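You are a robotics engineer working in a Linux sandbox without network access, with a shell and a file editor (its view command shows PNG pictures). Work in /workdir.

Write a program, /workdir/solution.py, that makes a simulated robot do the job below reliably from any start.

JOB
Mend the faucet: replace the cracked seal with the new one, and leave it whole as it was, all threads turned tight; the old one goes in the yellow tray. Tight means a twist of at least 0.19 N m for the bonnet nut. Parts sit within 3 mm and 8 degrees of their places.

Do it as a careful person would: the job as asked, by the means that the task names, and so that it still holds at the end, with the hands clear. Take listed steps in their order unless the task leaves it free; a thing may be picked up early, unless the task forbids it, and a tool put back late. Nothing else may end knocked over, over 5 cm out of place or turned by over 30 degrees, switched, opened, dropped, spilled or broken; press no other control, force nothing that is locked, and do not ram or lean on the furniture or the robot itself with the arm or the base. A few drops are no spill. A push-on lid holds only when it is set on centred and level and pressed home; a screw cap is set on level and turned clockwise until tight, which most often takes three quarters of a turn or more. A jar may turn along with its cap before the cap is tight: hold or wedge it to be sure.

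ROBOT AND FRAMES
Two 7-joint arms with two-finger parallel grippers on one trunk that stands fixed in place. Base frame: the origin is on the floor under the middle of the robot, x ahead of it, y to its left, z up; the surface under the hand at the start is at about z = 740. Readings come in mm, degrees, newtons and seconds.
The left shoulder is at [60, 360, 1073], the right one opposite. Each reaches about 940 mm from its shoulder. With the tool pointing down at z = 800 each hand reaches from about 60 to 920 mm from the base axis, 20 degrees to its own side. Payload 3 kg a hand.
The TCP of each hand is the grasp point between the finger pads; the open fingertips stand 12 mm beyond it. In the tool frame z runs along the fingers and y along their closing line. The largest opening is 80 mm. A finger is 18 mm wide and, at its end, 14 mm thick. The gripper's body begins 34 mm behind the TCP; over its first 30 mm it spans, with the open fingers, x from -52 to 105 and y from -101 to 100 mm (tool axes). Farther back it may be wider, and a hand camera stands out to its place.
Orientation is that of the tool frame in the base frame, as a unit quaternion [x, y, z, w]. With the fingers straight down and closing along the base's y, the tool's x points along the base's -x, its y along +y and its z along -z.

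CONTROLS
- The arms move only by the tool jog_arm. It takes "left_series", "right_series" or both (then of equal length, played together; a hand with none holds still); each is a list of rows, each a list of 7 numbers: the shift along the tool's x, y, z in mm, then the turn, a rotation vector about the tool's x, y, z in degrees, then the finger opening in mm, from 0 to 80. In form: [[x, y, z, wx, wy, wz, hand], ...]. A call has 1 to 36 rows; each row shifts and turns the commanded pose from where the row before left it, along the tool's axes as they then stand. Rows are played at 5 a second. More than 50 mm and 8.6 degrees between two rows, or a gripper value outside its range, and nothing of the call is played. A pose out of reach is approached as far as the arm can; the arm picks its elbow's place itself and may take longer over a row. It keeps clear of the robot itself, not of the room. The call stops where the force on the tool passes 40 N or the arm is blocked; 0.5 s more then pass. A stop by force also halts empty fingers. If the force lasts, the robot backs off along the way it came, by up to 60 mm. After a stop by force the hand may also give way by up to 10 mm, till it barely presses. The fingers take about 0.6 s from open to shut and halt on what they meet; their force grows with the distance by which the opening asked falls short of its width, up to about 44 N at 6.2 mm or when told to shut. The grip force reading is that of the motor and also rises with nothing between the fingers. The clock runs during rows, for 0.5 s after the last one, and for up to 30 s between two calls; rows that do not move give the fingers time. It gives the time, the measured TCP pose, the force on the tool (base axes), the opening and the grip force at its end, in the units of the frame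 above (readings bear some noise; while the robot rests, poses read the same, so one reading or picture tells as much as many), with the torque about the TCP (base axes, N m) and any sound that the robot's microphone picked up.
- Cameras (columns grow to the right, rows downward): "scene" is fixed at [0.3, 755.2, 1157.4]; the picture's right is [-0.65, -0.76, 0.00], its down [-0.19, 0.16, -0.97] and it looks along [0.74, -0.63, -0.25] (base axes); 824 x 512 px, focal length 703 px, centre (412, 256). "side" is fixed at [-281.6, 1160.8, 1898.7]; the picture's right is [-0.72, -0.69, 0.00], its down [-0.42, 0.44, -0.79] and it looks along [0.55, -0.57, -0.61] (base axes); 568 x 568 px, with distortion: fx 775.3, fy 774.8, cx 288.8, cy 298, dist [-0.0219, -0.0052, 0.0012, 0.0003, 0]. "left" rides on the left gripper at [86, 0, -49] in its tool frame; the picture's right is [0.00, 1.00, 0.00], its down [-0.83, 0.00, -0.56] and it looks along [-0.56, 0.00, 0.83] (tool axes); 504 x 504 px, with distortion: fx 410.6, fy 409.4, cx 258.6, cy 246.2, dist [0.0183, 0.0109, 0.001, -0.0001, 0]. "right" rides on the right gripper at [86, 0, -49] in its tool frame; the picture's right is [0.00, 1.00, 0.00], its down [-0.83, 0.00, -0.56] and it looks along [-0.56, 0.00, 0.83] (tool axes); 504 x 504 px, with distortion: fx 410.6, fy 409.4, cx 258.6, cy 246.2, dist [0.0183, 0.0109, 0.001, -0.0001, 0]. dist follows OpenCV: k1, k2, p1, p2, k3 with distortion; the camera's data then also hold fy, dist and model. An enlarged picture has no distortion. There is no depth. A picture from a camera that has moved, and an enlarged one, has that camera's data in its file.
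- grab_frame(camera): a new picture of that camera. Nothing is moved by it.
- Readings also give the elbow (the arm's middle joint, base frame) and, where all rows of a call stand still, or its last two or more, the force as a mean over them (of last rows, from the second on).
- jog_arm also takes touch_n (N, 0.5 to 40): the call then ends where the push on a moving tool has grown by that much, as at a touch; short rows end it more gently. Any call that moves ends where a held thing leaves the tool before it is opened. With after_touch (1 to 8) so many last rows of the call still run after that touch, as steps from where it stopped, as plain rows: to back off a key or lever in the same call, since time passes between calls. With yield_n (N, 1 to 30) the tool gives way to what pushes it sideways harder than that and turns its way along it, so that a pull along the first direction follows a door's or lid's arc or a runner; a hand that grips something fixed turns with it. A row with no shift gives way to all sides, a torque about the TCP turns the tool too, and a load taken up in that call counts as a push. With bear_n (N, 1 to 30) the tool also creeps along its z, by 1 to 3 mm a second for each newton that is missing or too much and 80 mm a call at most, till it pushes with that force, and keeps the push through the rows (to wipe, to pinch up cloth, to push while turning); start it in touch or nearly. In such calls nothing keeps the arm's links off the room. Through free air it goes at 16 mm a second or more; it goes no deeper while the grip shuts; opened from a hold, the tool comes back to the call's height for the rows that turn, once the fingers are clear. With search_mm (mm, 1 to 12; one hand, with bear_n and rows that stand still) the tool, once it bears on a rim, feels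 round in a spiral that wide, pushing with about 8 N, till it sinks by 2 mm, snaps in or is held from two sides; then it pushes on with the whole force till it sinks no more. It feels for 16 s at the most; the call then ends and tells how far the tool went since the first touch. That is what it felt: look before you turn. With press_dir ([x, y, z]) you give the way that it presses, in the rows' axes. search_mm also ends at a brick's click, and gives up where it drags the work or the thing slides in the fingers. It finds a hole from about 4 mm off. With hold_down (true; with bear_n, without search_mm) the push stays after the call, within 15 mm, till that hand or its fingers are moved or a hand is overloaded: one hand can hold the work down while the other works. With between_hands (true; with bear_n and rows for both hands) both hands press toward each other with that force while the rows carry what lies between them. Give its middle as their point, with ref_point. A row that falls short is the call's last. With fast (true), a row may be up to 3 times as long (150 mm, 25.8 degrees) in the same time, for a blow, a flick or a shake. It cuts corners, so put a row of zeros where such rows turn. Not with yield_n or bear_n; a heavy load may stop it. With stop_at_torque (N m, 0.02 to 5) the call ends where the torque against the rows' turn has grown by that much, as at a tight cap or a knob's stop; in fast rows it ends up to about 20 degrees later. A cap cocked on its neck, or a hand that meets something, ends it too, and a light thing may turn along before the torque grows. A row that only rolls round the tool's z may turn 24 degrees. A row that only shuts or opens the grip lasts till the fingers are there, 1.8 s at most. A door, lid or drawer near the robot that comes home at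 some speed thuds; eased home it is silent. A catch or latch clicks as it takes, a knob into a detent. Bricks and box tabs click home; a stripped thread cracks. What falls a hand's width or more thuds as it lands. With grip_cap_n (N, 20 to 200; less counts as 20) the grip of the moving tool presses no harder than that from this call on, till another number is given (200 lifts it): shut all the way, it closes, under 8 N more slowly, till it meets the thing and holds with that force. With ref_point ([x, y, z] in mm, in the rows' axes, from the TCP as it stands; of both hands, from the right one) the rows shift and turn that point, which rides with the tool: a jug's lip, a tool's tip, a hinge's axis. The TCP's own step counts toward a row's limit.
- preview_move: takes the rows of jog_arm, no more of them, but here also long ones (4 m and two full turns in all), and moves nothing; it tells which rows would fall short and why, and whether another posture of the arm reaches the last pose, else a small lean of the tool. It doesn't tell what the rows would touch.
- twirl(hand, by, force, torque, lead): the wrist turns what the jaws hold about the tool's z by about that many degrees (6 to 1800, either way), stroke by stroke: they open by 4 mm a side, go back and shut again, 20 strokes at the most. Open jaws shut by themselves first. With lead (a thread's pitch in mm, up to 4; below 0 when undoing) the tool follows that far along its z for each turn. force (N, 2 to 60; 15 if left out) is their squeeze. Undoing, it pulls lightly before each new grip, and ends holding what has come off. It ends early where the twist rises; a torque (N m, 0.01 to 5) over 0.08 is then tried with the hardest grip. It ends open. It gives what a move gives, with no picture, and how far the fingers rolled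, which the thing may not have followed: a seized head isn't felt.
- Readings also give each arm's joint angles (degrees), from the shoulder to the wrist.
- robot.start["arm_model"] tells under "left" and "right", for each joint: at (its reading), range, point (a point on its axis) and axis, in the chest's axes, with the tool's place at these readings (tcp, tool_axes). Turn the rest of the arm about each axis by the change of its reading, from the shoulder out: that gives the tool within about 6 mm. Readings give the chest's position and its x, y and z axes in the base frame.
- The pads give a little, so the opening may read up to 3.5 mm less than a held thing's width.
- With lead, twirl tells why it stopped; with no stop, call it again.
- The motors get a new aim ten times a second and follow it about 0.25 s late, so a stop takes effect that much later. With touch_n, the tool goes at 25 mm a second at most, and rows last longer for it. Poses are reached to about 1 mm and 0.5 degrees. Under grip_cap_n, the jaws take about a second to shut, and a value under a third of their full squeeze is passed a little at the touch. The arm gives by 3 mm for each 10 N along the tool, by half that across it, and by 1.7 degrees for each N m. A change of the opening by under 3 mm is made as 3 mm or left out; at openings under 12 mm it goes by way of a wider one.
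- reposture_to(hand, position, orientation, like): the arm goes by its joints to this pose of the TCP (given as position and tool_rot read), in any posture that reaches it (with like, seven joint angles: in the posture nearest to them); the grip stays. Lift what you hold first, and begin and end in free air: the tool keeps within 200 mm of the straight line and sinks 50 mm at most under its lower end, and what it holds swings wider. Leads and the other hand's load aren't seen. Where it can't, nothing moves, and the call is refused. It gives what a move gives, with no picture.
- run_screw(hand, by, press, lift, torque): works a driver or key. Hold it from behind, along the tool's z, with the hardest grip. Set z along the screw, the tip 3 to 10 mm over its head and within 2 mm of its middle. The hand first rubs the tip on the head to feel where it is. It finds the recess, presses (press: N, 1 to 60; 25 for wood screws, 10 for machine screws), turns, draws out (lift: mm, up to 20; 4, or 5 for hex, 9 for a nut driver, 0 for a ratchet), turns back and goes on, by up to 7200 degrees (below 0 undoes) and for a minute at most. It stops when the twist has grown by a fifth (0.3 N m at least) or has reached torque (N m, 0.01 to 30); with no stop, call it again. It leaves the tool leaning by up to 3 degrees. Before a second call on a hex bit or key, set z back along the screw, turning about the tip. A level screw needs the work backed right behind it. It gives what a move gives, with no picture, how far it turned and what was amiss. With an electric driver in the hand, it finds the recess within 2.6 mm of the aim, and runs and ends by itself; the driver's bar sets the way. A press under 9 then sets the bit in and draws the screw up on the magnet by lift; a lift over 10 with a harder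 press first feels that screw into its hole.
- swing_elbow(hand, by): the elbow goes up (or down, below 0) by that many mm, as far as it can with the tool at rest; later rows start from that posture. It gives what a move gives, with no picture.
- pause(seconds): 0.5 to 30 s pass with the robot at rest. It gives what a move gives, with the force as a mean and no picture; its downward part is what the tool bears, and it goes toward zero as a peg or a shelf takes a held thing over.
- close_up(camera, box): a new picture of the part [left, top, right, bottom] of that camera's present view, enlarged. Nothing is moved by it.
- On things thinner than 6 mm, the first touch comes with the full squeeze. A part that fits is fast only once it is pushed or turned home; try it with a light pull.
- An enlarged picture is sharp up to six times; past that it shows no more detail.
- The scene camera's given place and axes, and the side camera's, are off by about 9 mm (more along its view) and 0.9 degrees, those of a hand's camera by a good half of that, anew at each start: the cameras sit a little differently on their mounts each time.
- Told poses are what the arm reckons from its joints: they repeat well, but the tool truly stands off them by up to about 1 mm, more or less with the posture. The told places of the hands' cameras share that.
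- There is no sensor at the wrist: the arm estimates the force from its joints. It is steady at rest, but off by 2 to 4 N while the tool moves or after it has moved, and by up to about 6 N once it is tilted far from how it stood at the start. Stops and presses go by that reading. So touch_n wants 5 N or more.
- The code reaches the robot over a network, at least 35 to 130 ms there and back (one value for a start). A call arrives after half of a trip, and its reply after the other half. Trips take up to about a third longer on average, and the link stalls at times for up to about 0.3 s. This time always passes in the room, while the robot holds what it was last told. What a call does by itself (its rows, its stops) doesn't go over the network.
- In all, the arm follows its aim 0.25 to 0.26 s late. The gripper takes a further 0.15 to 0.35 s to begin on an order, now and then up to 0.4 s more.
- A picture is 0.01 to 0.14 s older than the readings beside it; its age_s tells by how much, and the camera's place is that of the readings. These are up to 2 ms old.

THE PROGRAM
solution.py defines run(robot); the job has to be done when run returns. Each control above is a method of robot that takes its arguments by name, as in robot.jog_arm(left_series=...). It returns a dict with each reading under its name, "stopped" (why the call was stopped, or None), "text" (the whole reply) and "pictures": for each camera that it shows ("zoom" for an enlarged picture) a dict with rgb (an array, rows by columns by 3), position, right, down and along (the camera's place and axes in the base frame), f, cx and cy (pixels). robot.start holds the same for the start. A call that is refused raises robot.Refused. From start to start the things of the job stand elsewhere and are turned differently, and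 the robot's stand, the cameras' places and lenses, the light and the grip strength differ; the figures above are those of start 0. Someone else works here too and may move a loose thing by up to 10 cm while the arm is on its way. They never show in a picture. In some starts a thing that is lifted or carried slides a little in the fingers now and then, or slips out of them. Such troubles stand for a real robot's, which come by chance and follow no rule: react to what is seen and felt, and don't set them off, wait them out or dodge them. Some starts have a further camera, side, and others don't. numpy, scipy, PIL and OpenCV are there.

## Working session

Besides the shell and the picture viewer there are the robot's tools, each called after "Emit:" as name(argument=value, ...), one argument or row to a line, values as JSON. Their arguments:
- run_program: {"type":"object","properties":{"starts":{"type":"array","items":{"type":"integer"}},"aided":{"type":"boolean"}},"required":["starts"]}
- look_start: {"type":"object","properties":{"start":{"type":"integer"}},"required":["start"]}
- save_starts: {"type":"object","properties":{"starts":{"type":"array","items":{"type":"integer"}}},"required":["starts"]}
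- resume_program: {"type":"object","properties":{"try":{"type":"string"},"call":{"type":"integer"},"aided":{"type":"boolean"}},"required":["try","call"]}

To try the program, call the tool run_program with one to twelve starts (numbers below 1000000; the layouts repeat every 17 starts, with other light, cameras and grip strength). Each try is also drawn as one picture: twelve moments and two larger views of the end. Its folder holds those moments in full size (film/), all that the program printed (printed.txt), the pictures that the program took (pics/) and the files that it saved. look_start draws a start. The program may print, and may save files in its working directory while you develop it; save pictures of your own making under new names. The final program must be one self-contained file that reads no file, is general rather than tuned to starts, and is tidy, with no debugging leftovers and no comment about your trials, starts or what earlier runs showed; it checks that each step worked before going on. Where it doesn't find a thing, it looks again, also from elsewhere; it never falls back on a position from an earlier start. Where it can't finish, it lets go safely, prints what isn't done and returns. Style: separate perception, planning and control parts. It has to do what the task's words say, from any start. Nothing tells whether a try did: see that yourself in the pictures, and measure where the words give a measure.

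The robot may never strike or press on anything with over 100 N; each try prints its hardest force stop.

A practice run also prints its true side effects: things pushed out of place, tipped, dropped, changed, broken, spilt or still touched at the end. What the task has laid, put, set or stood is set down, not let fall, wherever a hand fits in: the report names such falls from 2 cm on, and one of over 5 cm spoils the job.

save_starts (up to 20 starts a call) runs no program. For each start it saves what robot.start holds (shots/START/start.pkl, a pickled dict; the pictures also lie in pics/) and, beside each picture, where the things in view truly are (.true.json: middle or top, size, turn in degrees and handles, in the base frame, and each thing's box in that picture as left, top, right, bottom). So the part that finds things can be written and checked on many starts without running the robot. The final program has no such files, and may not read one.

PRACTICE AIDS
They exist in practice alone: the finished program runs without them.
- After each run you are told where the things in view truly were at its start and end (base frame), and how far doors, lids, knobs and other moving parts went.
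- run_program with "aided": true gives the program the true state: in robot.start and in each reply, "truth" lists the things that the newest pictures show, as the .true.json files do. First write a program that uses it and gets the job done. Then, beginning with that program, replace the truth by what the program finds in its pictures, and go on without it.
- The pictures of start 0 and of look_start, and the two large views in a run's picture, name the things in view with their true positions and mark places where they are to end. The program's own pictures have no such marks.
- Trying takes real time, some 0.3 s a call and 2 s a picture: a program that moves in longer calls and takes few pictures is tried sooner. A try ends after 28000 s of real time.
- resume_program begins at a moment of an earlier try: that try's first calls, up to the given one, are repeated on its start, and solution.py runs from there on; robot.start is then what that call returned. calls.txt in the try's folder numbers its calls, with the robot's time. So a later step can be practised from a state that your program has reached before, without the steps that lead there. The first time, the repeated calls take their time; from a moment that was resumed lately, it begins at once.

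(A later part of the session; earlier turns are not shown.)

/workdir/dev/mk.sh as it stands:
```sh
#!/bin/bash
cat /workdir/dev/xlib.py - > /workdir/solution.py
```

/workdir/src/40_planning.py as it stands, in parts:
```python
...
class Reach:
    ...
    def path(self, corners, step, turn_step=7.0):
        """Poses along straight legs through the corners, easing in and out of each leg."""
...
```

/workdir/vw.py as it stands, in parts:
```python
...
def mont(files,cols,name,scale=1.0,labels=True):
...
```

```bash
cd /workdir && cat dev/stats_task.py dev/spy.py dev/x.sh dev/pr.sh vw.py
```

```text
np.set_printoptions(precision=2, suppress=True, linewidth=200)
import json
TR={}
class Spy:
    """wraps robot: logs truth changes"""
    def __init__(s,robot):
        s.r=robot; s.start=robot.start; s.Refused=robot.Refused; s.held=None; s.rel=None; s.free={}; s.n=0; s.log=[]
        for t in robot.start['truth']: TR[t['name']]=t
    def __getattr__(s,name):
        f=getattr(s.r,name)
        def g(**kw):
            res=f(**kw); s.n+=1
            seen={t['name']:t for t in res.get('truth',[])}
            if 'left_position' in res:
                s.pose=Pose(res['left_position'],Rotation.from_quat(res['left_tool_rot']).as_matrix()); s.t=res['time_s']; s.gap=res['left_finger_gap']; s.gf=res['left_grip_force']
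            if 'heard' in res.get('text',''): print('  heard',s.n,[l for l in res['text'].split('\n') if 'heard' in l])
            for n,t in seen.items():
                if n!=s.held and n in TR and 'centre' in t and n in s.free and np.linalg.norm(np.array(t['centre'])-TR[n]['centre'])>4:
                    print('EVENT MOVED',n,'call',s.n,'t',s.t,TR[n]['centre'],TR[n]['yaw'],'->',t['centre'],t['yaw'],t['tilt'],'hand',s.pose.p)
                TR[n]=t
            if s.held in seen and 'left_position' in res:
                t=seen[s.held]; rel=np.r_[s.pose.local(t['centre']), t['yaw']-s.pose.heading, t['tilt']]
                if s.rel is None: s.rel=rel
                d=rel-s.rel; d[3]=wrap(d[3])
                if np.abs(d[:3]).max()>1.7 or np.abs(d[3:]).max()>1.9:
                    print('EVENT SLID',s.held,'call',s.n,'t',s.t,d,'at',s.pose.p,'gap',s.gap,s.gf,res['stopped']); s.rel=rel
            if res.get('pictures'):
                s.log.append(dict(call=s.n,tag=s.tag,p=s.pose.p.tolist(),R=s.pose.R.tolist(),gap=s.gap,held=s.held,truth=res['truth']))
                json.dump(s.log,open('log.json','w'))
            return res
        return g
def run(robot):
    S=Spy(robot)
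    try: job(S)
    except Trouble as e:
        print('EVENT TROUBLE',e,S.held,'call',S.n,'t',S.t,S.pose.p); S.held=None
        S.pause(seconds=3); S.tag='after'; S.grab_frame(camera='scene'); A=Arm.last; A.aim=A.pose; A.gap=80; A.move(A.aim.at_height(1100),tool_pose([560,60,1150],180)); S.grab_frame(camera='left')
        print('END',[(n,t.get('centre'),t.get('yaw'),t.get('tilt')) for n,t in TR.items() if t.get('tilt')])
    print(' '*2500)
def job(S):
    L=Arm.last=Arm(S,'left'); Rr=Arm(S,'right')
    S.free={n:1 for n in ('new seal','yellow tray','faucet leaflet')}
    def snap(tag,cam='left'):
        S.tag=tag; return S.grab_frame(camera=cam)
    F=np.array(TR['trim sleeve']['centre'][:2]); N=np.array(TR['new seal']['centre'][:2])
    Rr.move(tool_pose([560,-170,1200],180)); snap('survey','right')
    Rr.move(tool_pose([350,-450,1150],160))
    def T(xy,z,h=90): return tool_pose([xy[0],xy[1],z],h)
    L.move(T([560,60],1200,180)); snap('survey')
    for d,z,h in (((-20,0),1080,180),((0,0),990,180),((0,0),990,90),((0,0),990,0),((0,0),990,260),((-70,0),1060,90),((-30,60),1060,180)):
        L.move(T(F+d,z,h)); snap('cal')
    spots=[np.array(p) for p in [F+(-160,-130),F+(-160,10),F+(-160,150),F+(-160,290),F+(-290,10),F+(-290,150),F+(-290,-130),F+(-290,290)] if np.linalg.norm(N-p)>115]
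    def grab(name,xy,z,h=90,gap=80,to=0,over=1000):
        L.gap=gap
        top=max(over,L.aim.p[2])
        L.move(L.aim.at_height(top),T(xy,top,h),T(xy,z+45,h)); r=snap('hover '+name)
        c=np.array(TR[name]['centre'][:2])
        if name=='faucet handle': a=np.radians(TR[name]['yaw']); c=c+36*np.array([np.cos(a),np.sin(a)]); h=TR[name]['yaw']+180
        if np.linalg.norm(c-xy)>3:
            xy=c; L.move(T(xy,z+100,h),T(xy,z+45,h)); snap('hover '+name)
        L.move(T(xy,z,h),step=12); S.free.pop(name,0); w=L.grip(to); S.held=name; S.rel=None; snap('gripped '+name)
        print('grip',name,w,S.gf)
    def lift(z):
        z0=L.pose.p[2]
        for k in range(4):
            st=L.play(L.reach.path([L.aim,L.aim.raised(8 if k==0 else 2)],2))
            if L.aim.p[2]-L.pose.p[2]>2 or st: print('  pulling',S.held,L.pose.p[2]-z0,L.force,st)
            if L.pose.p[2]-z0>5: break
        L.move(L.aim.at_height(z),step=20)
    def park(xy,z):
        n=S.held
        L.move(T(xy,L.aim.p[2]),T(xy,z+12),step=25); snap('held '+n,'left'); snap('x','scene') if n not in [t['name'] for t in S.log[-1]['truth']] else 0
        L.feel(T(xy,z-6),6,2)
        S.held=None; L.grip(80); L.move(L.aim.raised(45)); snap('parked '+n); S.free[n]=1
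        if TR[n]['foot_top_z'][0]>750: raise Trouble('HOOKED '+n)
    def fit(z0,z1,force=6,gap=80):
        n=S.held
        L.move(T(F,z0+10),T(F,z0+5),step=25); snap('held '+n)
        L.move(T(F,z0+1),step=2); print('aligned',n,L.pose.p-[*F,z0+1],turn_vector(L.pose.R@T(F,0).R.T))
        t=L.feel(T(F,z1-2-force*.3),force)
        print('FIT',n,t,L.pose.p-[*F,z1],L.force,TR[n]['centre'],TR[n]['yaw'],TR[n]['tilt'])
        if L.pose.p[2]>z1+9 and n!='new seal': raise Trouble('not in')
        S.held=None
        if gap: L.aim=L.pose; L.grip(gap); L.move(L.aim.raised(45)); snap('fitted '+n); print('  after',TR[n]['centre'],TR[n]['yaw'],TR[n]['tilt'])
    grab('faucet handle',F,936); lift(965); park(spots[0],755)
    grab('trim sleeve',F,913.5); lift(1020); park(spots[2],815.5)
    grab('bonnet nut',F,903); S.held=None
    for k in range(3):
        s=L.twirl(by=-1800,force=30,lead=-1.5); print('twirl',s,L.pose.p,L.width,[l for l in L.text.split('\n') if 'rolled' in l])
        if 'off' in s: break
    L.grip(0); S.held='bonnet nut'; S.rel=None
    z=L.pose.p[2]-TR['bonnet nut']['foot_top_z'][0]+740
    lift(1005); park(spots[3],z)
    grab('faucet cartridge',F,903,gap=55); lift(925); park(spots[1],778)
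    grab('cracked seal',F,870,gap=55); lift(900); park(spots[4] if len(spots)>4 else F+(-120,-260),754)
    t=TR['new seal']; N=np.array(t['centre'][:2]); h=wrap(t['yaw']-110,180)+110
    if np.linalg.norm(N-[60,360])>790 or np.linalg.norm(N-F)<118:
        t=TR['cracked seal']; name='cracked seal'; N=np.array(t['centre'][:2]); h=90
    else: name='new seal'
    grab(name,N,753.5,h=h,gap=55,to=32 if name=='new seal' else 0); lift(900)
    fit(887,869.5,gap=55)
    if TR[name]['centre'][2]>862: raise Trouble('seal not seated')
    grab('faucet cartridge',TR['faucet cartridge']['centre'][:2],778,gap=55); lift(925)
    fit(911,903,gap=55)
    grab('bonnet nut',TR['bonnet nut']['centre'][:2],799); lift(1005)
    fit(995,905,gap=0)
    for k in range(3):
        s=L.twirl(by=1800,force=20,lead=1.5,torque=0.4); print('twirl',s,L.pose.p,L.width,[l for l in L.text.split('\n') if 'rolled' in l],TR['bonnet nut']['foot_top_z'],TR['bonnet nut']['yaw'])
        if s: break
    L.move(L.aim.raised(45)); L.move(T(F,L.aim.p[2])); snap('fitted bonnet nut')
    grab('trim sleeve',TR['trim sleeve']['centre'][:2],815.5); lift(1020)
    fit(1010,913.5,8)
    L.grip(30); L.feel(T(F,920),25,3); print('pressed',L.pose.p[2],TR['trim sleeve']['centre']); L.move(T(F,960)); snap('fitted trim sleeve')
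    c=TR['faucet handle']; a=np.radians(c['yaw'])
    grab('faucet handle',c['centre'][:2]+36*np.array([np.cos(a),np.sin(a)]),755,h=c['yaw']+180); lift(965)
    fit(950,936,10)
    print('DONE',S.t)

np.set_printoptions(precision=2, suppress=True, linewidth=200)
import json
TR={}
class Spy:
    """wraps robot: logs truth changes"""
    def __init__(s,robot):
        s.r=robot; s.start=robot.start; s.Refused=robot.Refused; s.held=None; s.rel=None; s.free={}; s.n=0; s.log=[]
        for t in robot.start['truth']: TR[t['name']]=t
    def __getattr__(s,name):
        f=getattr(s.r,name)
        def g(**kw):
            res=f(**kw); s.n+=1
            seen={t['name']:t for t in res.get('truth',[])}
            if 'left_position' in res:
                s.pose=Pose(res['left_position'],Rotation.from_quat(res['left_tool_rot']).as_matrix()); s.t=res['time_s']; s.gap=res['left_finger_gap']; s.gf=res['left_grip_force']
            if 'heard' in res.get('text',''): print('  heard',s.n,[l for l in res['text'].split('\n') if 'heard' in l])
            for n,t in seen.items():
                if n!=s.held and n in TR and 'centre' in t and n in s.free and np.linalg.norm(np.array(t['centre'])-TR[n]['centre'])>4:
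                    print('EVENT MOVED',n,'call',s.n,'t',s.t,TR[n]['centre'],TR[n]['yaw'],'->',t['centre'],t['yaw'],t['tilt'],'hand',s.pose.p)
                TR[n]=t
            if s.held in seen and 'left_position' in res:
                t=seen[s.held]; rel=np.r_[s.pose.local(t['centre']), t['yaw']-s.pose.heading, t['tilt']]
                if s.rel is None: s.rel=rel
                d=rel-s.rel; d[3]=wrap(d[3])
                if np.abs(d[:3]).max()>1.7 or np.abs(d[3:]).max()>1.9:
                    print('EVENT SLID',s.held,'call',s.n,'t',s.t,d,'at',s.pose.p,'gap',s.gap,s.gf,res['stopped']); s.rel=rel
            if res.get('pictures'):
                s.log.append(dict(call=s.n,tag=s.tag,p=s.pose.p.tolist(),R=s.pose.R.tolist(),gap=s.gap,held=s.held,truth=res['truth']))
                json.dump(s.log,open('log.json','w'))
            return res
        return g
def run(robot):
    S=Spy(robot)
    try: job(S)
    except Trouble as e:
        print('EVENT TROUBLE',e,S.held,'call',S.n,'t',S.t,S.pose.p); S.held=None
        S.pause(seconds=3); S.tag='after'; S.grab_frame(camera='scene'); S.grab_frame(camera='left')
        for n,t in TR.items(): print('  ',n,t.get('centre'),t.get('yaw'),t.get('tilt'))
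    print(' '*2500)
#!/bin/bash
# exploration script on the new control layer: stdin defines job(S)
cd /workdir; cat src/10_geometry.py src/40_planning.py src/50_control.py dev/spy.py - > solution.py
#!/bin/bash
cd /workdir; for d in $(ls -d runs/* | tail -${1:-1}); do echo "== $d $(tail -1 $d/calls.txt)"; grep -v '^\s*$' $d/printed.txt | cut -c1-${W:-200}; done
from PIL import Image, ImageDraw
import sys
def mont(files,cols,name,scale=1.0,labels=True):
    ims=[Image.open(f).convert('RGB') if isinstance(f,str) else f for f in files]
    if scale!=1: ims=[i.resize((int(i.size[0]*scale),int(i.size[1]*scale)),Image.LANCZOS) for i in ims]
    w=max(i.size[0] for i in ims);h=max(i.size[1] for i in ims)
    M=Image.new('RGB',(w*cols,h*((len(ims)+cols-1)//cols)))
    for k,i in enumerate(ims):
        if labels and isinstance(files[k],str):
            ImageDraw.Draw(i).text((3,3),'/'.join(files[k].split('/')[-3:]).replace('/pics',''),fill=(255,255,0))
        M.paste(i,((k%cols)*w,(k//cols)*h))
    M.save(name)
if __name__=='__main__':
    mont(sys.argv[4:],int(sys.argv[2]),sys.argv[1],float(sys.argv[3]))
```

```bash
cd /workdir && ls runs/034_start2/pics | grep png | tr '\n' ' '; python3 -c "
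import json
L=json.load(open('runs/034_start2/log.json'))
for l in L: print(l['call'],l['tag'],[round(x) for x in l['p']],l['held'])
print(json.dumps(L[1]['truth'],indent=0)[:3000].replace('\n',' '))
"
```

```text
000_left.png 000_right.png 000_scene.png 000_side.png 002_right.png 006_left.png 008_left.png 010_left.png 013_left.png 015_left.png 019_left.png 022_left.png 024_left.png 027_left.png 030_left.png 036_left.png 041_left.png 043_left.png 047_left.png 054_left.png 059_left.png 061_left.png 065_left.png 076_left.png 080_left.png 082_left.png 086_left.png 090_left.png 094_left.png 097_left.png 100_left.png 104_left.png 109_left.png 111_left.png 114_left.png 119_left.png 124_left.png 126_left.png 130_left.png 134_left.png 139_left.png 142_left.png 145_left.png 149_left.png 159_left.png 161_left.png 164_left.png 168_left.png 174_left.png 178_left.png 180_left.png 183_left.png 187_left.png 193_left.png 2 survey [506, 299, 1219] None
5 survey [560, 59, 1200] None
7 cal [700, 121, 1080] None
9 cal [720, 120, 990] None
11 cal [720, 120, 989] None
13 cal [720, 120, 990] None
16 cal [720, 120, 990] None
18 cal [651, 120, 1060] None
20 cal [690, 179, 1060] None
22 hover faucet handle [720, 120, 980] None
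25 gripped faucet handle [720, 120, 936] faucet handle
29 held faucet handle [560, 130, 767] faucet handle
33 parked faucet handle [560, 130, 800] None
35 hover trim sleeve [719, 120, 960] None
38 gripped trim sleeve [720, 120, 913] trim sleeve
43 held trim sleeve [560, 410, 827] trim sleeve
47 parked trim sleeve [561, 410, 859] None
49 hover bonnet nut [720, 120, 949] None
52 gripped bonnet nut [720, 120, 904] bonnet nut
60 held bonnet nut [430, 130, 815] bonnet nut
64 parked bonnet nut [430, 129, 846] None
66 hover faucet cartridge [720, 121, 946] None
69 gripped faucet cartridge [720, 120, 903] faucet cartridge
73 held faucet cartridge [559, 269, 790] faucet cartridge
77 parked faucet cartridge [560, 270, 822] None
79 hover cracked seal [720, 119, 916] None
82 gripped cracked seal [720, 120, 870] cracked seal
86 held cracked seal [430, 270, 765] cracked seal
90 parked cracked seal [430, 270, 799] None
92 hover new seal [646, -19, 800] None
95 gripped new seal [647, -20, 753] new seal
99 held new seal [720, 120, 893] new seal
104 fitted new seal [719, 120, 914] None
106 hover faucet cartridge [560, 269, 822] None
109 gripped faucet cartridge [560, 269, 778] faucet cartridge
113 held faucet cartridge [720, 120, 916] faucet cartridge
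118 fitted faucet cartridge [721, 120, 954] None
120 hover bonnet nut [430, 130, 844] None
123 gripped bonnet nut [429, 130, 800] bonnet nut
127 held bonnet nut [721, 119, 1000] bonnet nut
134 fitted bonnet nut [720, 120, 948] None
136 hover trim sleeve [561, 408, 860] None
139 gripped trim sleeve [560, 409, 816] trim sleeve
143 held trim sleeve [721, 120, 1016] trim sleeve
148 fitted trim sleeve [720, 120, 960] None
152 fitted trim sleeve [720, 120, 961] None
154 hover faucet handle [560, 128, 799] None
157 gripped faucet handle [559, 129, 755] faucet handle
161 held faucet handle [720, 120, 954] faucet handle
166 fitted faucet handle [720, 120, 976] None
[ { "name": "new seal", "centre": [ 646.0, -20.0, 744.0 ], "size": [ 34.0, 34.0, 9.0 ], "yaw": 36.0, "tilt": 0, "foot_top_z": [ 740.0, 749.0 ] }, { "name": "faucet handle", "centre": [ 720.0, 157.0, 936.0 ], "size": [ 112.0, 40.0, 35.0 ], "yaw": -90.0, "tilt": 4, "foot_top_z": [ 914.0, 958.0 ] }, { "name": "trim sleeve", "centre": [ 720.0, 120.0, 879.0 ], "size": [ 56.0, 56.0, 81.0 ], "yaw": -90.0, "tilt": 0, "foot_top_z": [ 838.0, 919.0 ] }, { "name": "scrap", "top": [ 757.0, -102.0, 744.0 ], "size": [ 124.0, 94.0 ], "yaw": -171.0 } ]
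```

View /workdir/start0/pics/000_scene.png

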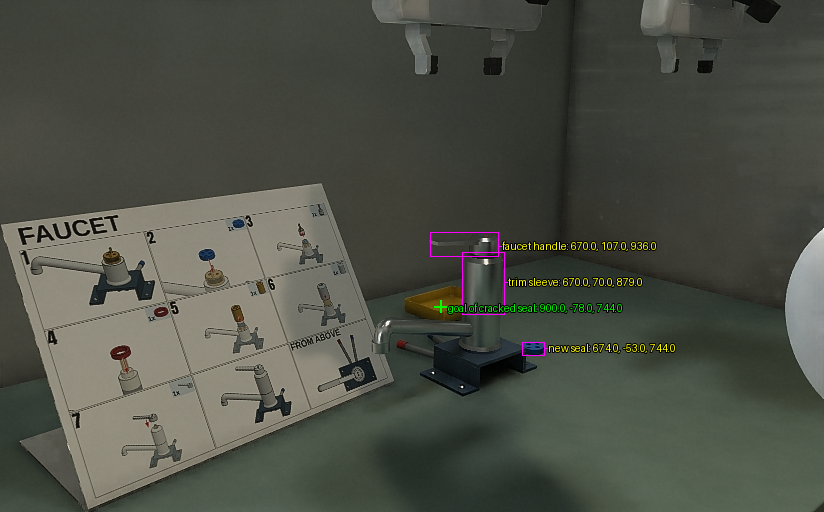

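```bash
cd /workdir && P=runs/034_start2/pics; python3 vw.py v/a.png 4 0.8 $P/002_right.png $P/006_left.png $P/008_left.png $P/010_left.png $P/013_left.png $P/022_left.png $P/027_left.png $P/030_left.png $P/036_left.png $P/041_left.png $P/043_left.png $P/047_left.png; python3 vw.py v/b.png 4 0.8 $P/054_left.png $P/059_left.png $P/061_left.png $P/065_left.png $P/076_left.png $P/080_left.png $P/082_left.png $P/086_left.png $P/090_left.png $P/094_left.png $P/097_left.png $P/100_left.png;  python3 vw.py v/c.png 4 0.8 $P/109_left.png $P/111_left.png $P/114_left.png $P/119_left.png $P/124_left.png $P/134_left.png $P/139_left.png $P/149_left.png $P/159_left.png $P/168_left.png $P/174_left.png $P/193_left.png
```

```text
(no output)
```

View /workdir/v/a.png

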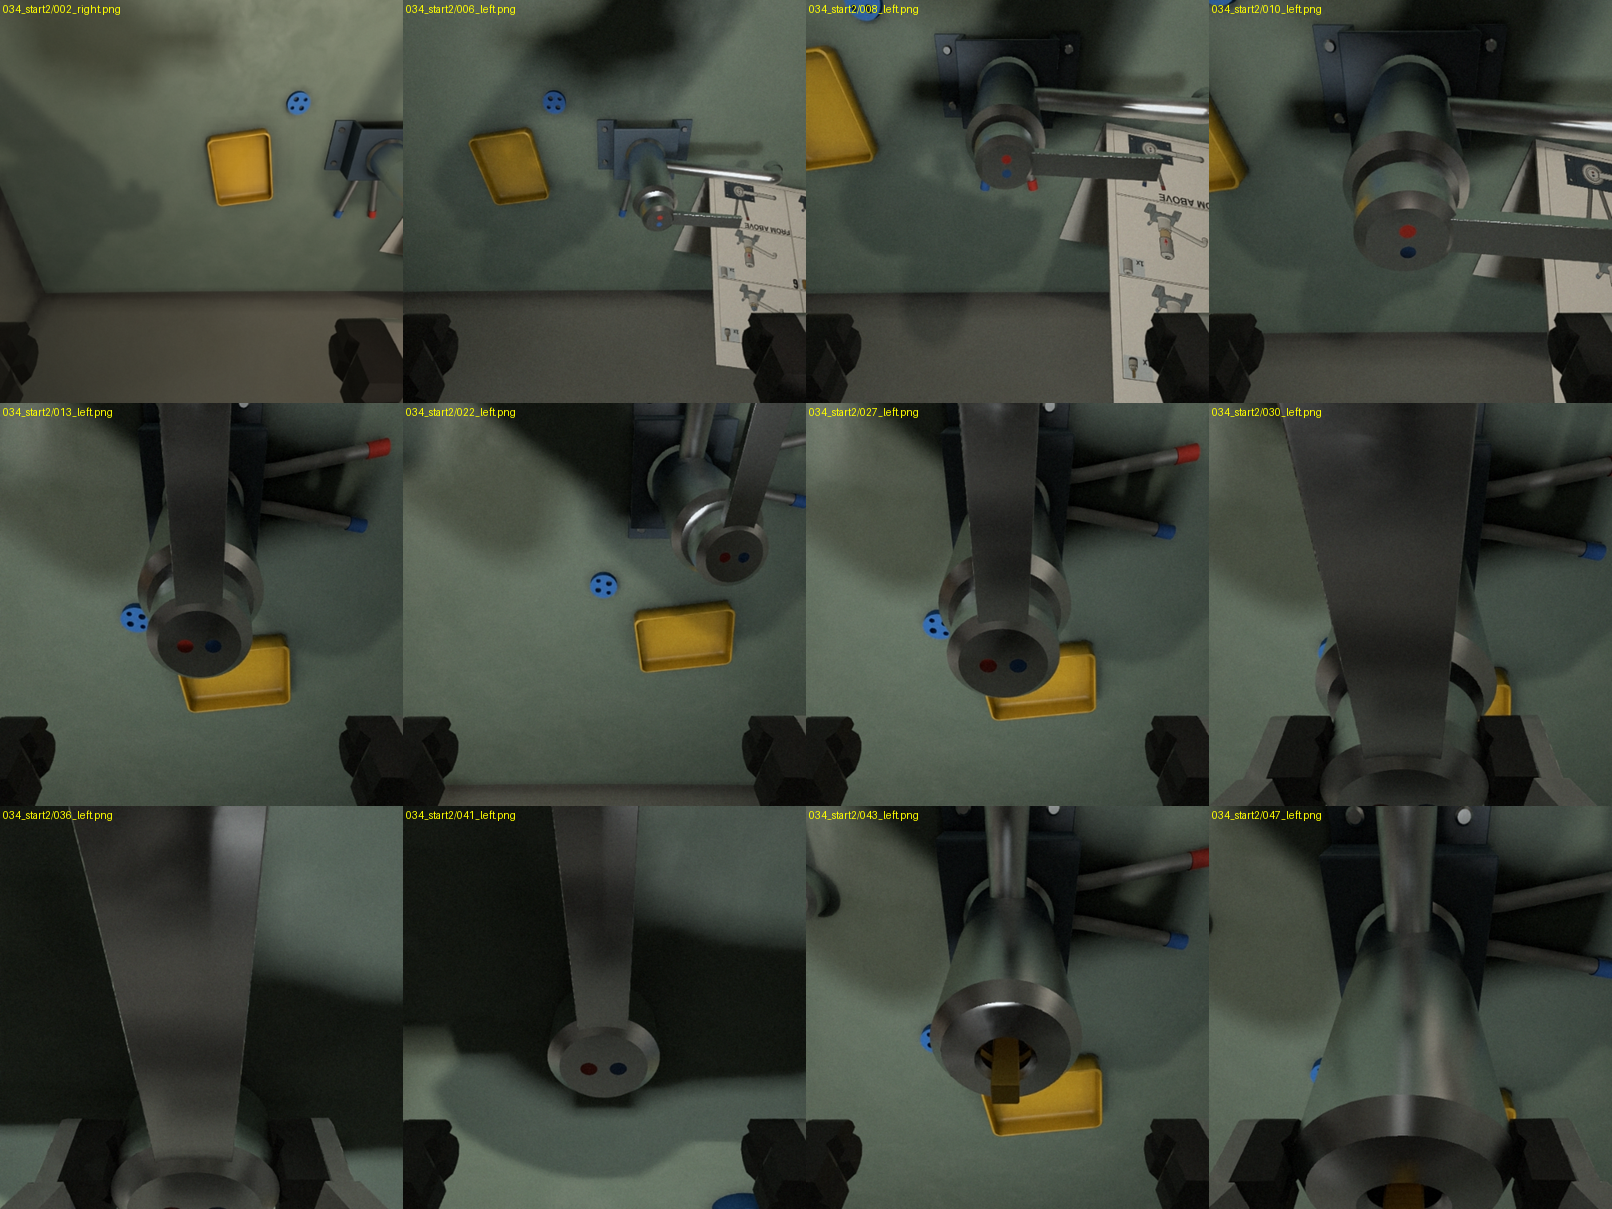

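View /workdir/v/b.png

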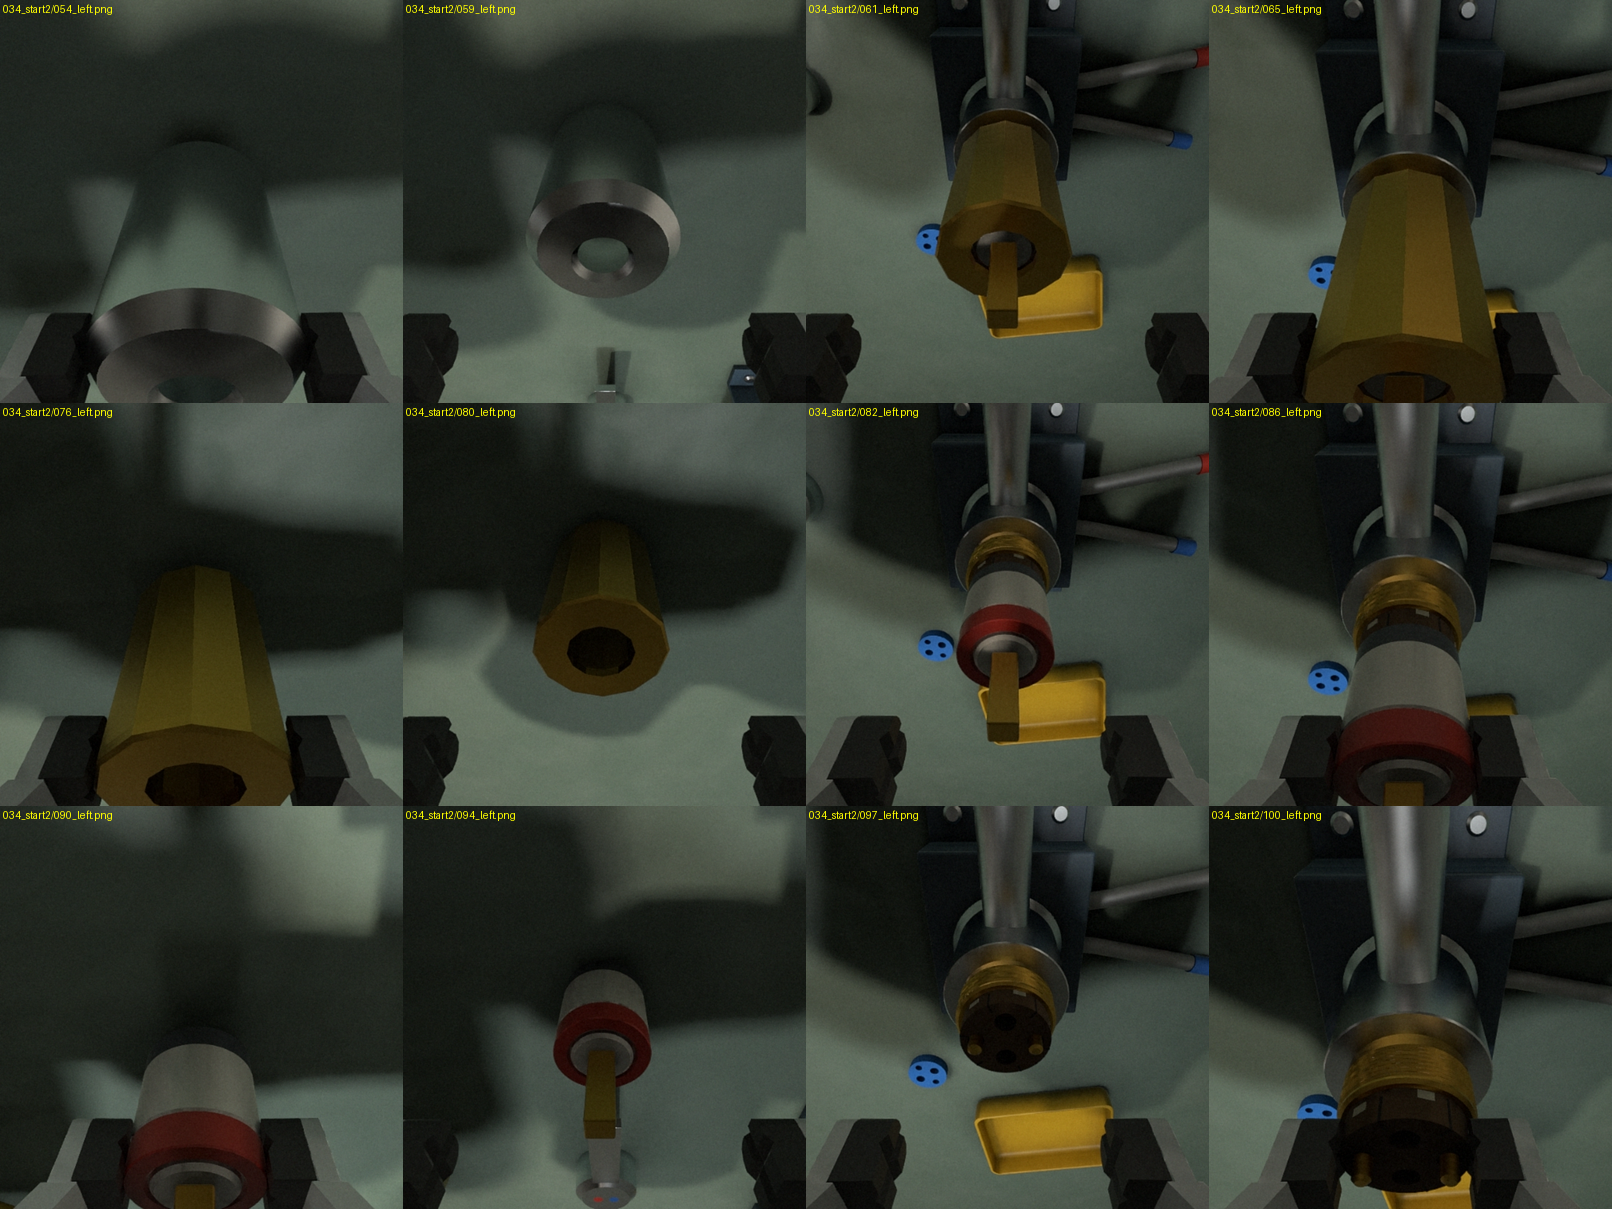

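View /workdir/v/c.png

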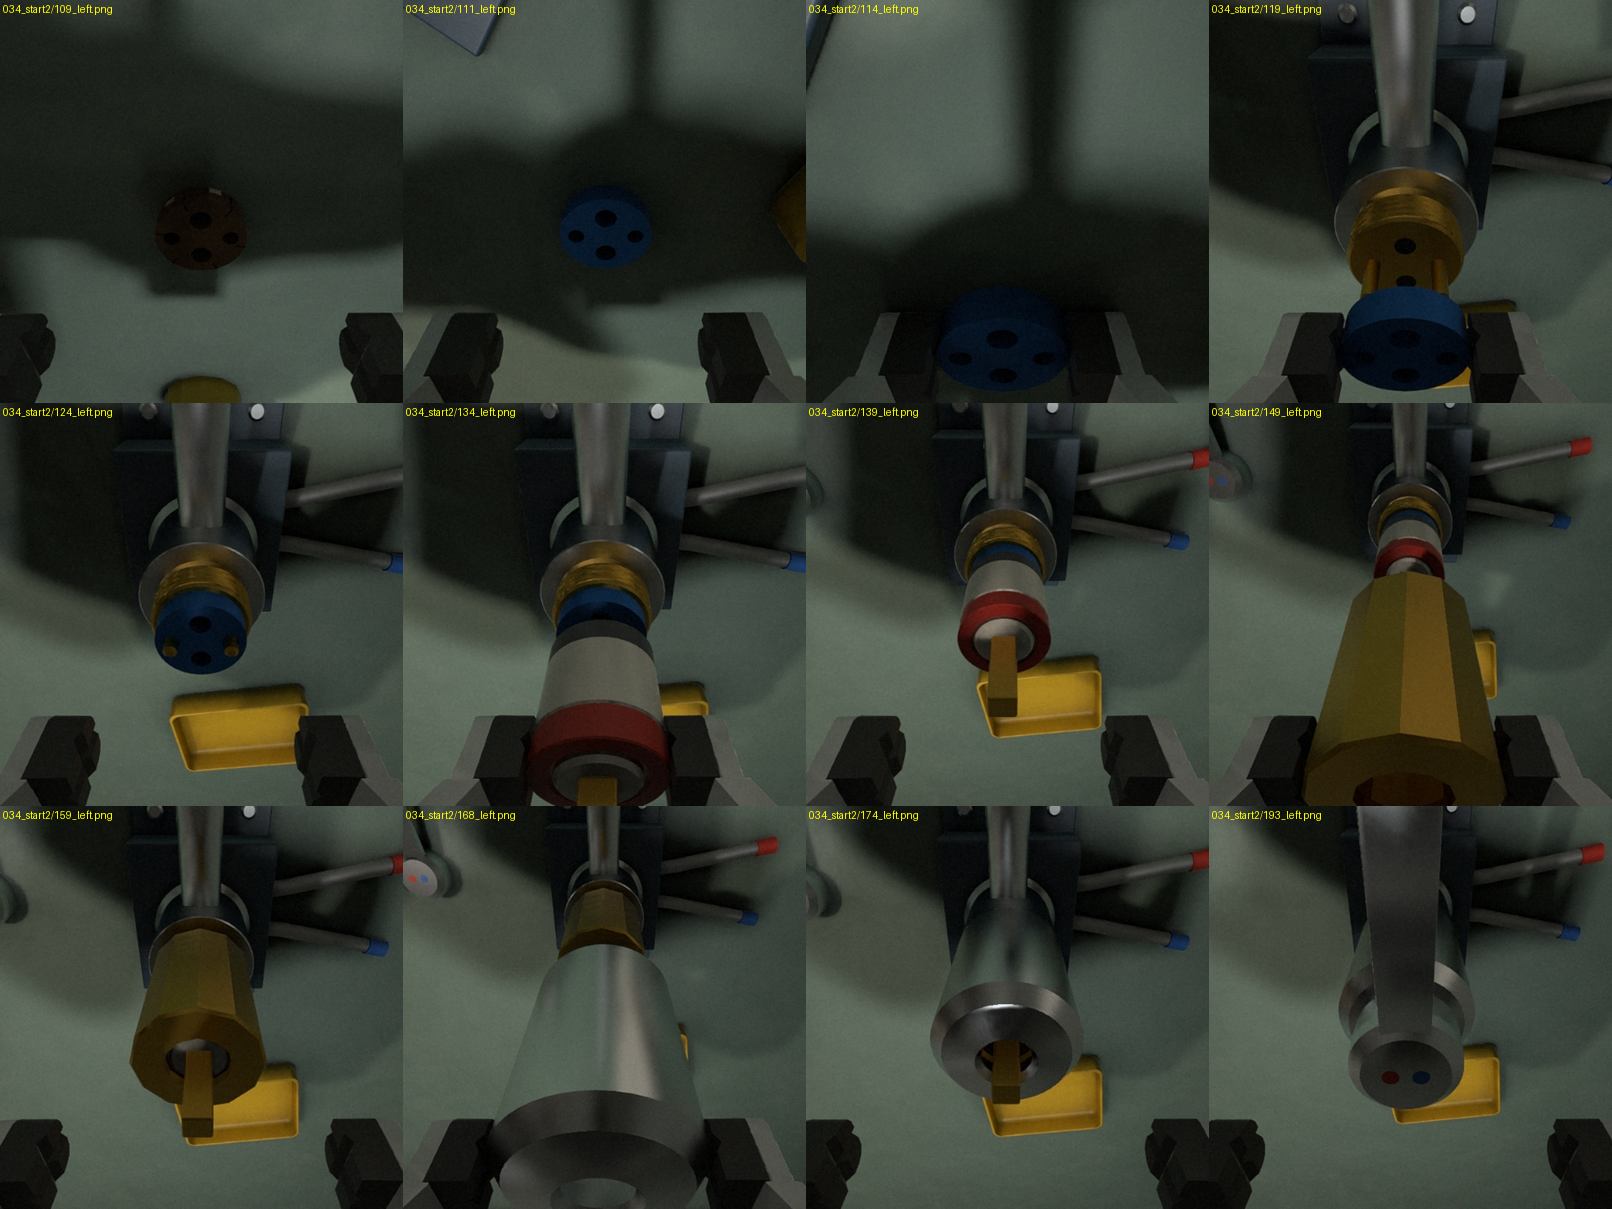

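```bash
cd /workdir && python3 - <<'E'
import json,glob
for s in range(17):
    T={}
    for f in glob.glob(f'shots/{s}/pics/*.true.json'):
        d=json.load(open(f))
        for t in (d if isinstance(d,list) else d.get('things',d)): T[t['name']]=t
    import pickle
    st=pickle.load(open(f'shots/{s}/start.pkl','rb'))
    g=lambda n:(T[n].get('centre') or T[n].get('top'),T[n]['yaw']) if n in T else None
    print(s,'F',g('trim sleeve')[0][:2],'leaf',g('faucet leaflet'),'tray',g('yellow tray') or g('scrap'),'L',[round(x) for x in st['left_position']],'scene',[round(x) for x in st['pictures']['scene']['position']])
E
python3 vw.py v/a.png 4 0.5 $(for s in 1 2 3 4 5 6 7 8 9 10 11 12 13 14 15 16; do ls shots/$s/pics/*scene.png; done)
```

```text
0 F [670.0, 70.0] leaf None tray ([900.0, -78.0, 744.0], -87.0) L [538, 248, 1170] scene [0, 755, 1157]
1 F [670.0, 20.0] leaf ([906.0, 277.0, 873.0], -95.0) tray ([599.0, -276.0, 752.0], 130.0) L [590, 280, 1119] scene [8, 714, 1231]
2 F [720.0, 120.0] leaf None tray ([757.0, -102.0, 752.0], -171.0) L [506, 299, 1219] scene [0, 1184, 1472]
3 F [670.0, 70.0] leaf None tray ([808.0, -88.0, 744.0], -152.0) L [562, 272, 1150] scene [-107, 581, 1299]
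4 F [670.0, 20.0] leaf ([756.0, 363.0, 873.0], -92.0) tray ([704.0, -174.0, 752.0], -71.0) L [617, 289, 1198] scene [-171, 1113, 1332]
5 F [670.0, 70.0] leaf ([819.0, 461.0, 873.0], -89.0) tray ([811.0, -125.0, 744.0], 96.0) L [631, 301, 1135] scene [-204, 1587, 1658]
6 F [720.0, 120.0] leaf None tray ([845.0, -73.0, 744.0], -63.0) L [529, 301, 1110] scene [163, 1752, 1345]
7 F [670.0, -30.0] leaf None tray ([911.0, -172.0, 744.0], -102.0) L [545, 148, 1157] scene [225, 783, 1260]
8 F [720.0, 70.0] leaf None tray ([810.0, -141.0, 744.0], -76.0) L [648, 239, 1193] scene [542, 1108, 1274]
9 F [670.0, 20.0] leaf ([807.0, 397.0, 873.0], -99.0) tray ([866.0, -87.0, 744.0], 8.0) L [645, 194, 1144] scene [260, 912, 1192]
10 F [670.0, 70.0] leaf None tray ([789.0, -105.0, 744.0], -100.0) L [579, 269, 1175] scene [157, 963, 1199]
11 F [720.0, 120.0] leaf None tray ([837.0, -91.0, 744.0], -16.0) L [442, 271, 1144] scene [-80, 732, 1316]
12 F [720.0, 20.0] leaf None tray ([642.0, -156.0, 752.0], 174.0) L [509, 243, 1187] scene [32, 1134, 1441]
13 F [670.0, 70.0] leaf ([769.0, 422.0, 873.0], -77.0) tray ([885.0, -57.0, 744.0], -74.0) L [562, 322, 1186] scene [-306, 868, 1276]
14 F [670.0, 120.0] leaf ([810.0, 527.0, 873.0], -81.0) tray ([773.0, -78.0, 744.0], 49.0) L [558, 323, 1133] scene [-137, 774, 1314]
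15 F [670.0, 120.0] leaf None tray ([849.0, -57.0, 744.0], -87.0) L [491, 334, 1200] scene [324, 1051, 1262]
16 F [670.0, 70.0] leaf None tray ([714.0, -170.0, 752.0], -57.0) L [468, 282, 1179] scene [224, 886, 1271]
```

View /workdir/v/a.png

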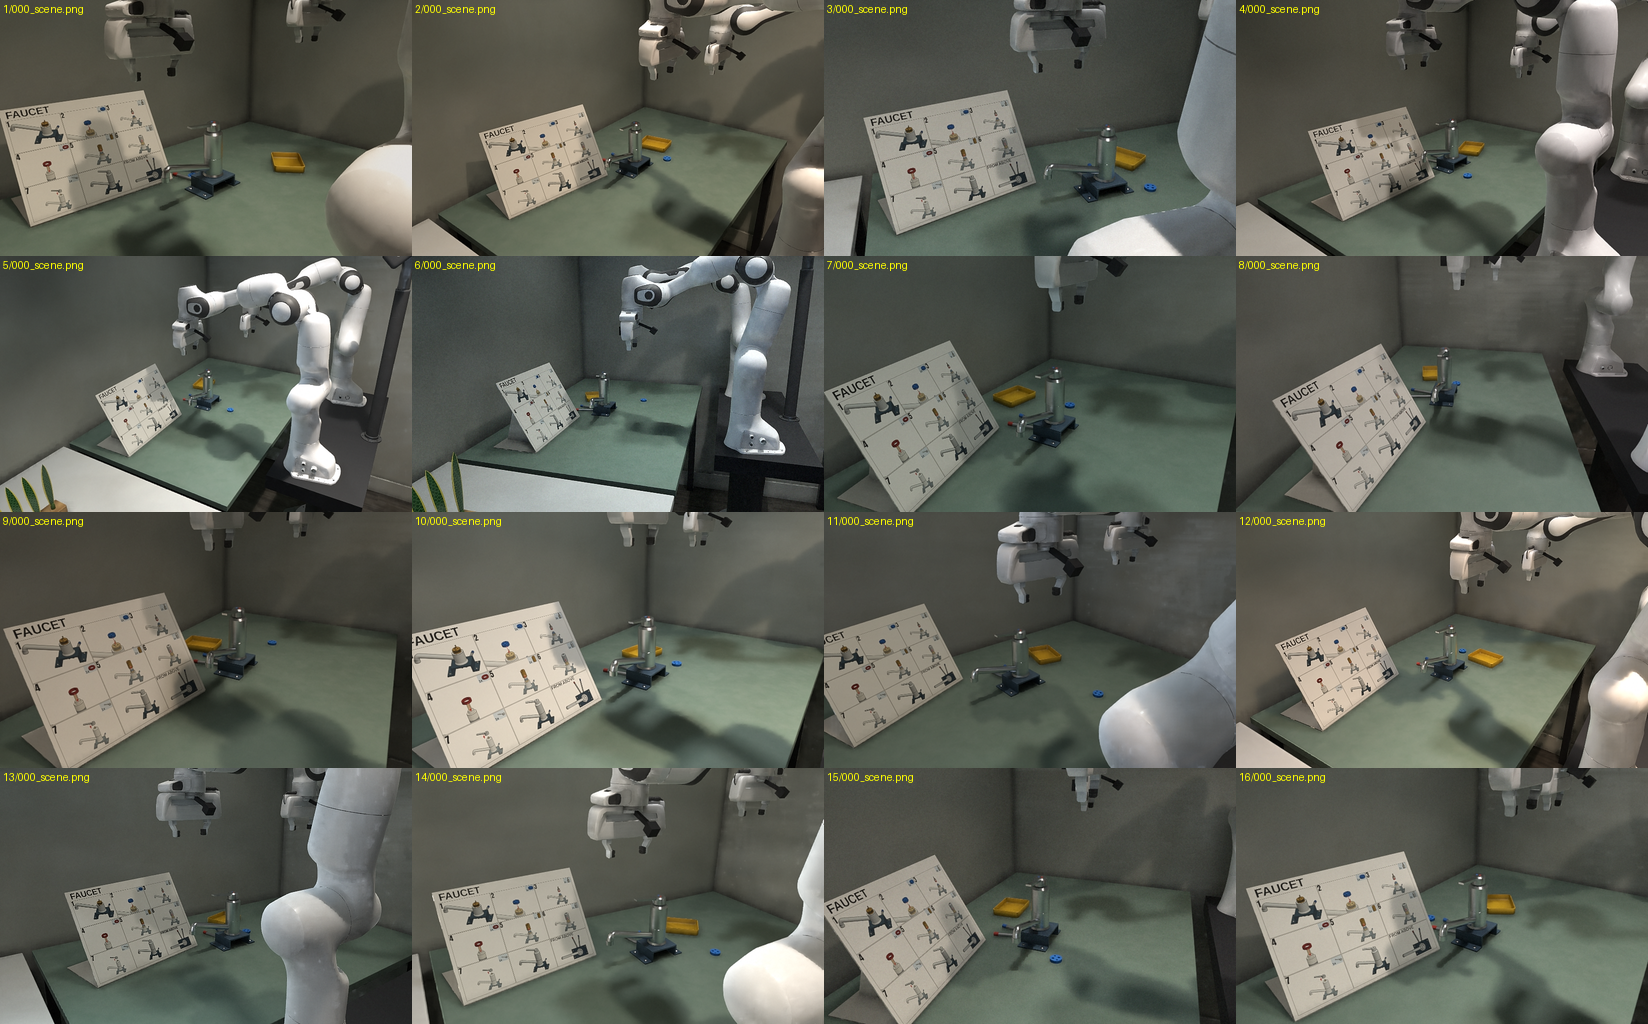

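```bash
cd /workdir && cat runs/034_start2/pics/010_left.json; echo; ls runs/034_start2/pics | head -20; cat > dev/data.py <<'E'
"""dataset loader (dev only)"""
import json,glob,os,re
import numpy as np
from PIL import Image
def pic(png):
    d=json.load(open(png[:-4]+'.json'))
    d['rgb']=np.array(Image.open(png).convert('RGB')); d['file']=png
    return d
def load(run):
    L=json.load(open(run+'/log.json'))
    fs=[f for f in sorted(glob.glob(run+'/pics/*.png')) if not os.path.basename(f).startswith('000_')]
    assert len(fs)==len(L),(run,len(fs),len(L))
    for l,f in zip(L,fs):
        l['pic']=pic(f); l['cam']=f[:-4].split('_')[-1]; l['T']={t['name']:t for t in l['truth']}
    return L
RUNS=sorted(glob.glob('/workdir/runs/034_start*'))
E
python3 - <<'E'
import sys; sys.path.insert(0,'dev')
from data import *
import pickle
for r in RUNS:
    L=load(r); print(r,len(L),{k:v for k,v in L[3]['pic'].items() if k in('f','fy','cx','cy','dist')})
st=pickle.load(open('shots/3/start.pkl','rb'))
print({k:(v if k!='rgb' else v.shape) for k,v in st['pictures']['left'].items()})
print({k:(v if k!='rgb' else v.shape) for k,v in st['pictures']['scene'].items()})
E
```

```text
{"position": [634.4, 120.4, 1039.7], "right": [0.0014, 1.0, -0.0025], "down": [0.8266, 0.0002, 0.5629], "along": [0.5629, -0.0028, -0.8266], "f": 410.6, "cx": 258.6, "cy": 246.2, "fy": 409.4, "dist": [0.0183, 0.0109, 0.001, -0.0001, 0], "model": "radial", "age_s": 0.098}
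000_left.json
000_left.png
000_right.json
000_right.png
000_scene.json
000_scene.png
000_side.json
000_side.png
002_right.json
002_right.png
006_left.json
006_left.png
008_left.json
008_left.png
010_left.json
010_left.png
013_left.json
013_left.png
015_left.json
015_left.png
/workdir/runs/034_start10 50 {'f': 410.6, 'cx': 258.6, 'cy': 246.2, 'fy': 409.4, 'dist': [0.0183, 0.0109, 0.001, -0.0001, 0]}
/workdir/runs/034_start11 50 {'f': 410.6, 'cx': 258.6, 'cy': 246.2, 'fy': 409.4, 'dist': [0.0183, 0.0109, 0.001, -0.0001, 0]}
/workdir/runs/034_start13 13 {'f': 410.6, 'cx': 258.6, 'cy': 246.2, 'fy': 409.4, 'dist': [0.0183, 0.0109, 0.001, -0.0001, 0]}
/workdir/runs/034_start14 50 {'f': 410.6, 'cx': 258.6, 'cy': 246.2, 'fy': 409.4, 'dist': [0.0183, 0.0109, 0.001, -0.0001, 0]}
/workdir/runs/034_start2 50 {'f': 410.6, 'cx': 258.6, 'cy': 246.2, 'fy': 409.4, 'dist': [0.0183, 0.0109, 0.001, -0.0001, 0]}
/workdir/runs/034_start3 47 {'f': 410.6, 'cx': 258.6, 'cy': 246.2, 'fy': 409.4, 'dist': [0.0183, 0.0109, 0.001, -0.0001, 0]}
/workdir/runs/034_start6 50 {'f': 410.6, 'cx': 258.6, 'cy': 246.2, 'fy': 409.4, 'dist': [0.0183, 0.0109, 0.001, -0.0001, 0]}
/workdir/runs/034_start8 51 {'f': 410.6, 'cx': 258.6, 'cy': 246.2, 'fy': 409.4, 'dist': [0.0183, 0.0109, 0.001, -0.0001, 0]}
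{'position': array([ 474.9,  272. , 1199.5]), 'right': array([8.0e-04, 1.0e+00, 1.1e-03]), 'down': array([ 0.8272, -0.0013,  0.5619]), 'along': array([ 5.619e-01,  5.000e-04, -8.272e-01]), 'f': 410.6, 'cx': 258.6, 'cy': 246.2, 'fy': 409.4, 'dist': array([ 0.0183,  0.0109,  0.001 , -0.0001,  0.    ]), 'model': 'radial', 'age_s': 0.027, 'rgb': (504, 504, 3)}
{'position': array([-107. ,  581. , 1298.6]), 'right': array([-0.3582, -0.9336,  0.    ]), 'down': array([-0.3396,  0.1303, -0.9315]), 'along': array([ 0.8697, -0.3337, -0.3638]), 'f': 703.4, 'cx': 412.0, 'cy': 256.0, 'age_s': 0.058, 'rgb': (512, 824, 3)}
```

```bash
cd /workdir && cat > dev/t_col.py <<'E'
import sys; sys.path.insert(0,'/workdir/dev')
from data import *
import cv2
out=[]
for r in RUNS[:8]:
    L=load(r)
    sel=[l for l in L if l['tag'] in('parked trim sleeve','parked faucet handle','parked cracked seal','parked faucet cartridge')][:4]+[L[1]]
    while len(sel)<5: sel.append(L[0])
    for l in sel:
        im=cv2.GaussianBlur(l['pic']['rgb'].astype(np.float32),(0,0),1.5)+4
        lg=np.log(im); g=lg[...,1]-(lg[...,0]+lg[...,2])/2; w=(lg[...,0]-lg[...,2])
        m=g>np.percentile(g,30)
        g0,w0=np.median(g[m]),np.median(w[m])
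        print(r[-2:],l['tag'],round(g0,3),round(w0,3))
        v=np.dstack([128+(w-w0)*300,200+(g-g0)*900,128-(w-w0)*300]).clip(0,255).astype(np.uint8)
        v=np.hstack([v[::2,::2],np.repeat((200+(g-g0)*1000).clip(0,255).astype(np.uint8)[::2,::2,None],3,2)])
        out.append(Image.fromarray(v))
import vw
vw.mont(out[:20],5,'/workdir/v/a.png',0.75)
vw.mont(out[20:],5,'/workdir/v/b.png',0.75)
E
PYTHONPATH=. python3 dev/t_col.py | awk '{printf "%s | ", $0} NR%5==0{print ""}'
```

```text
Traceback (most recent call last):
  File "/workdir/dev/t_col.py", line 3, in <module>
    import cv2
ModuleNotFoundError: No module named 'cv2'
```

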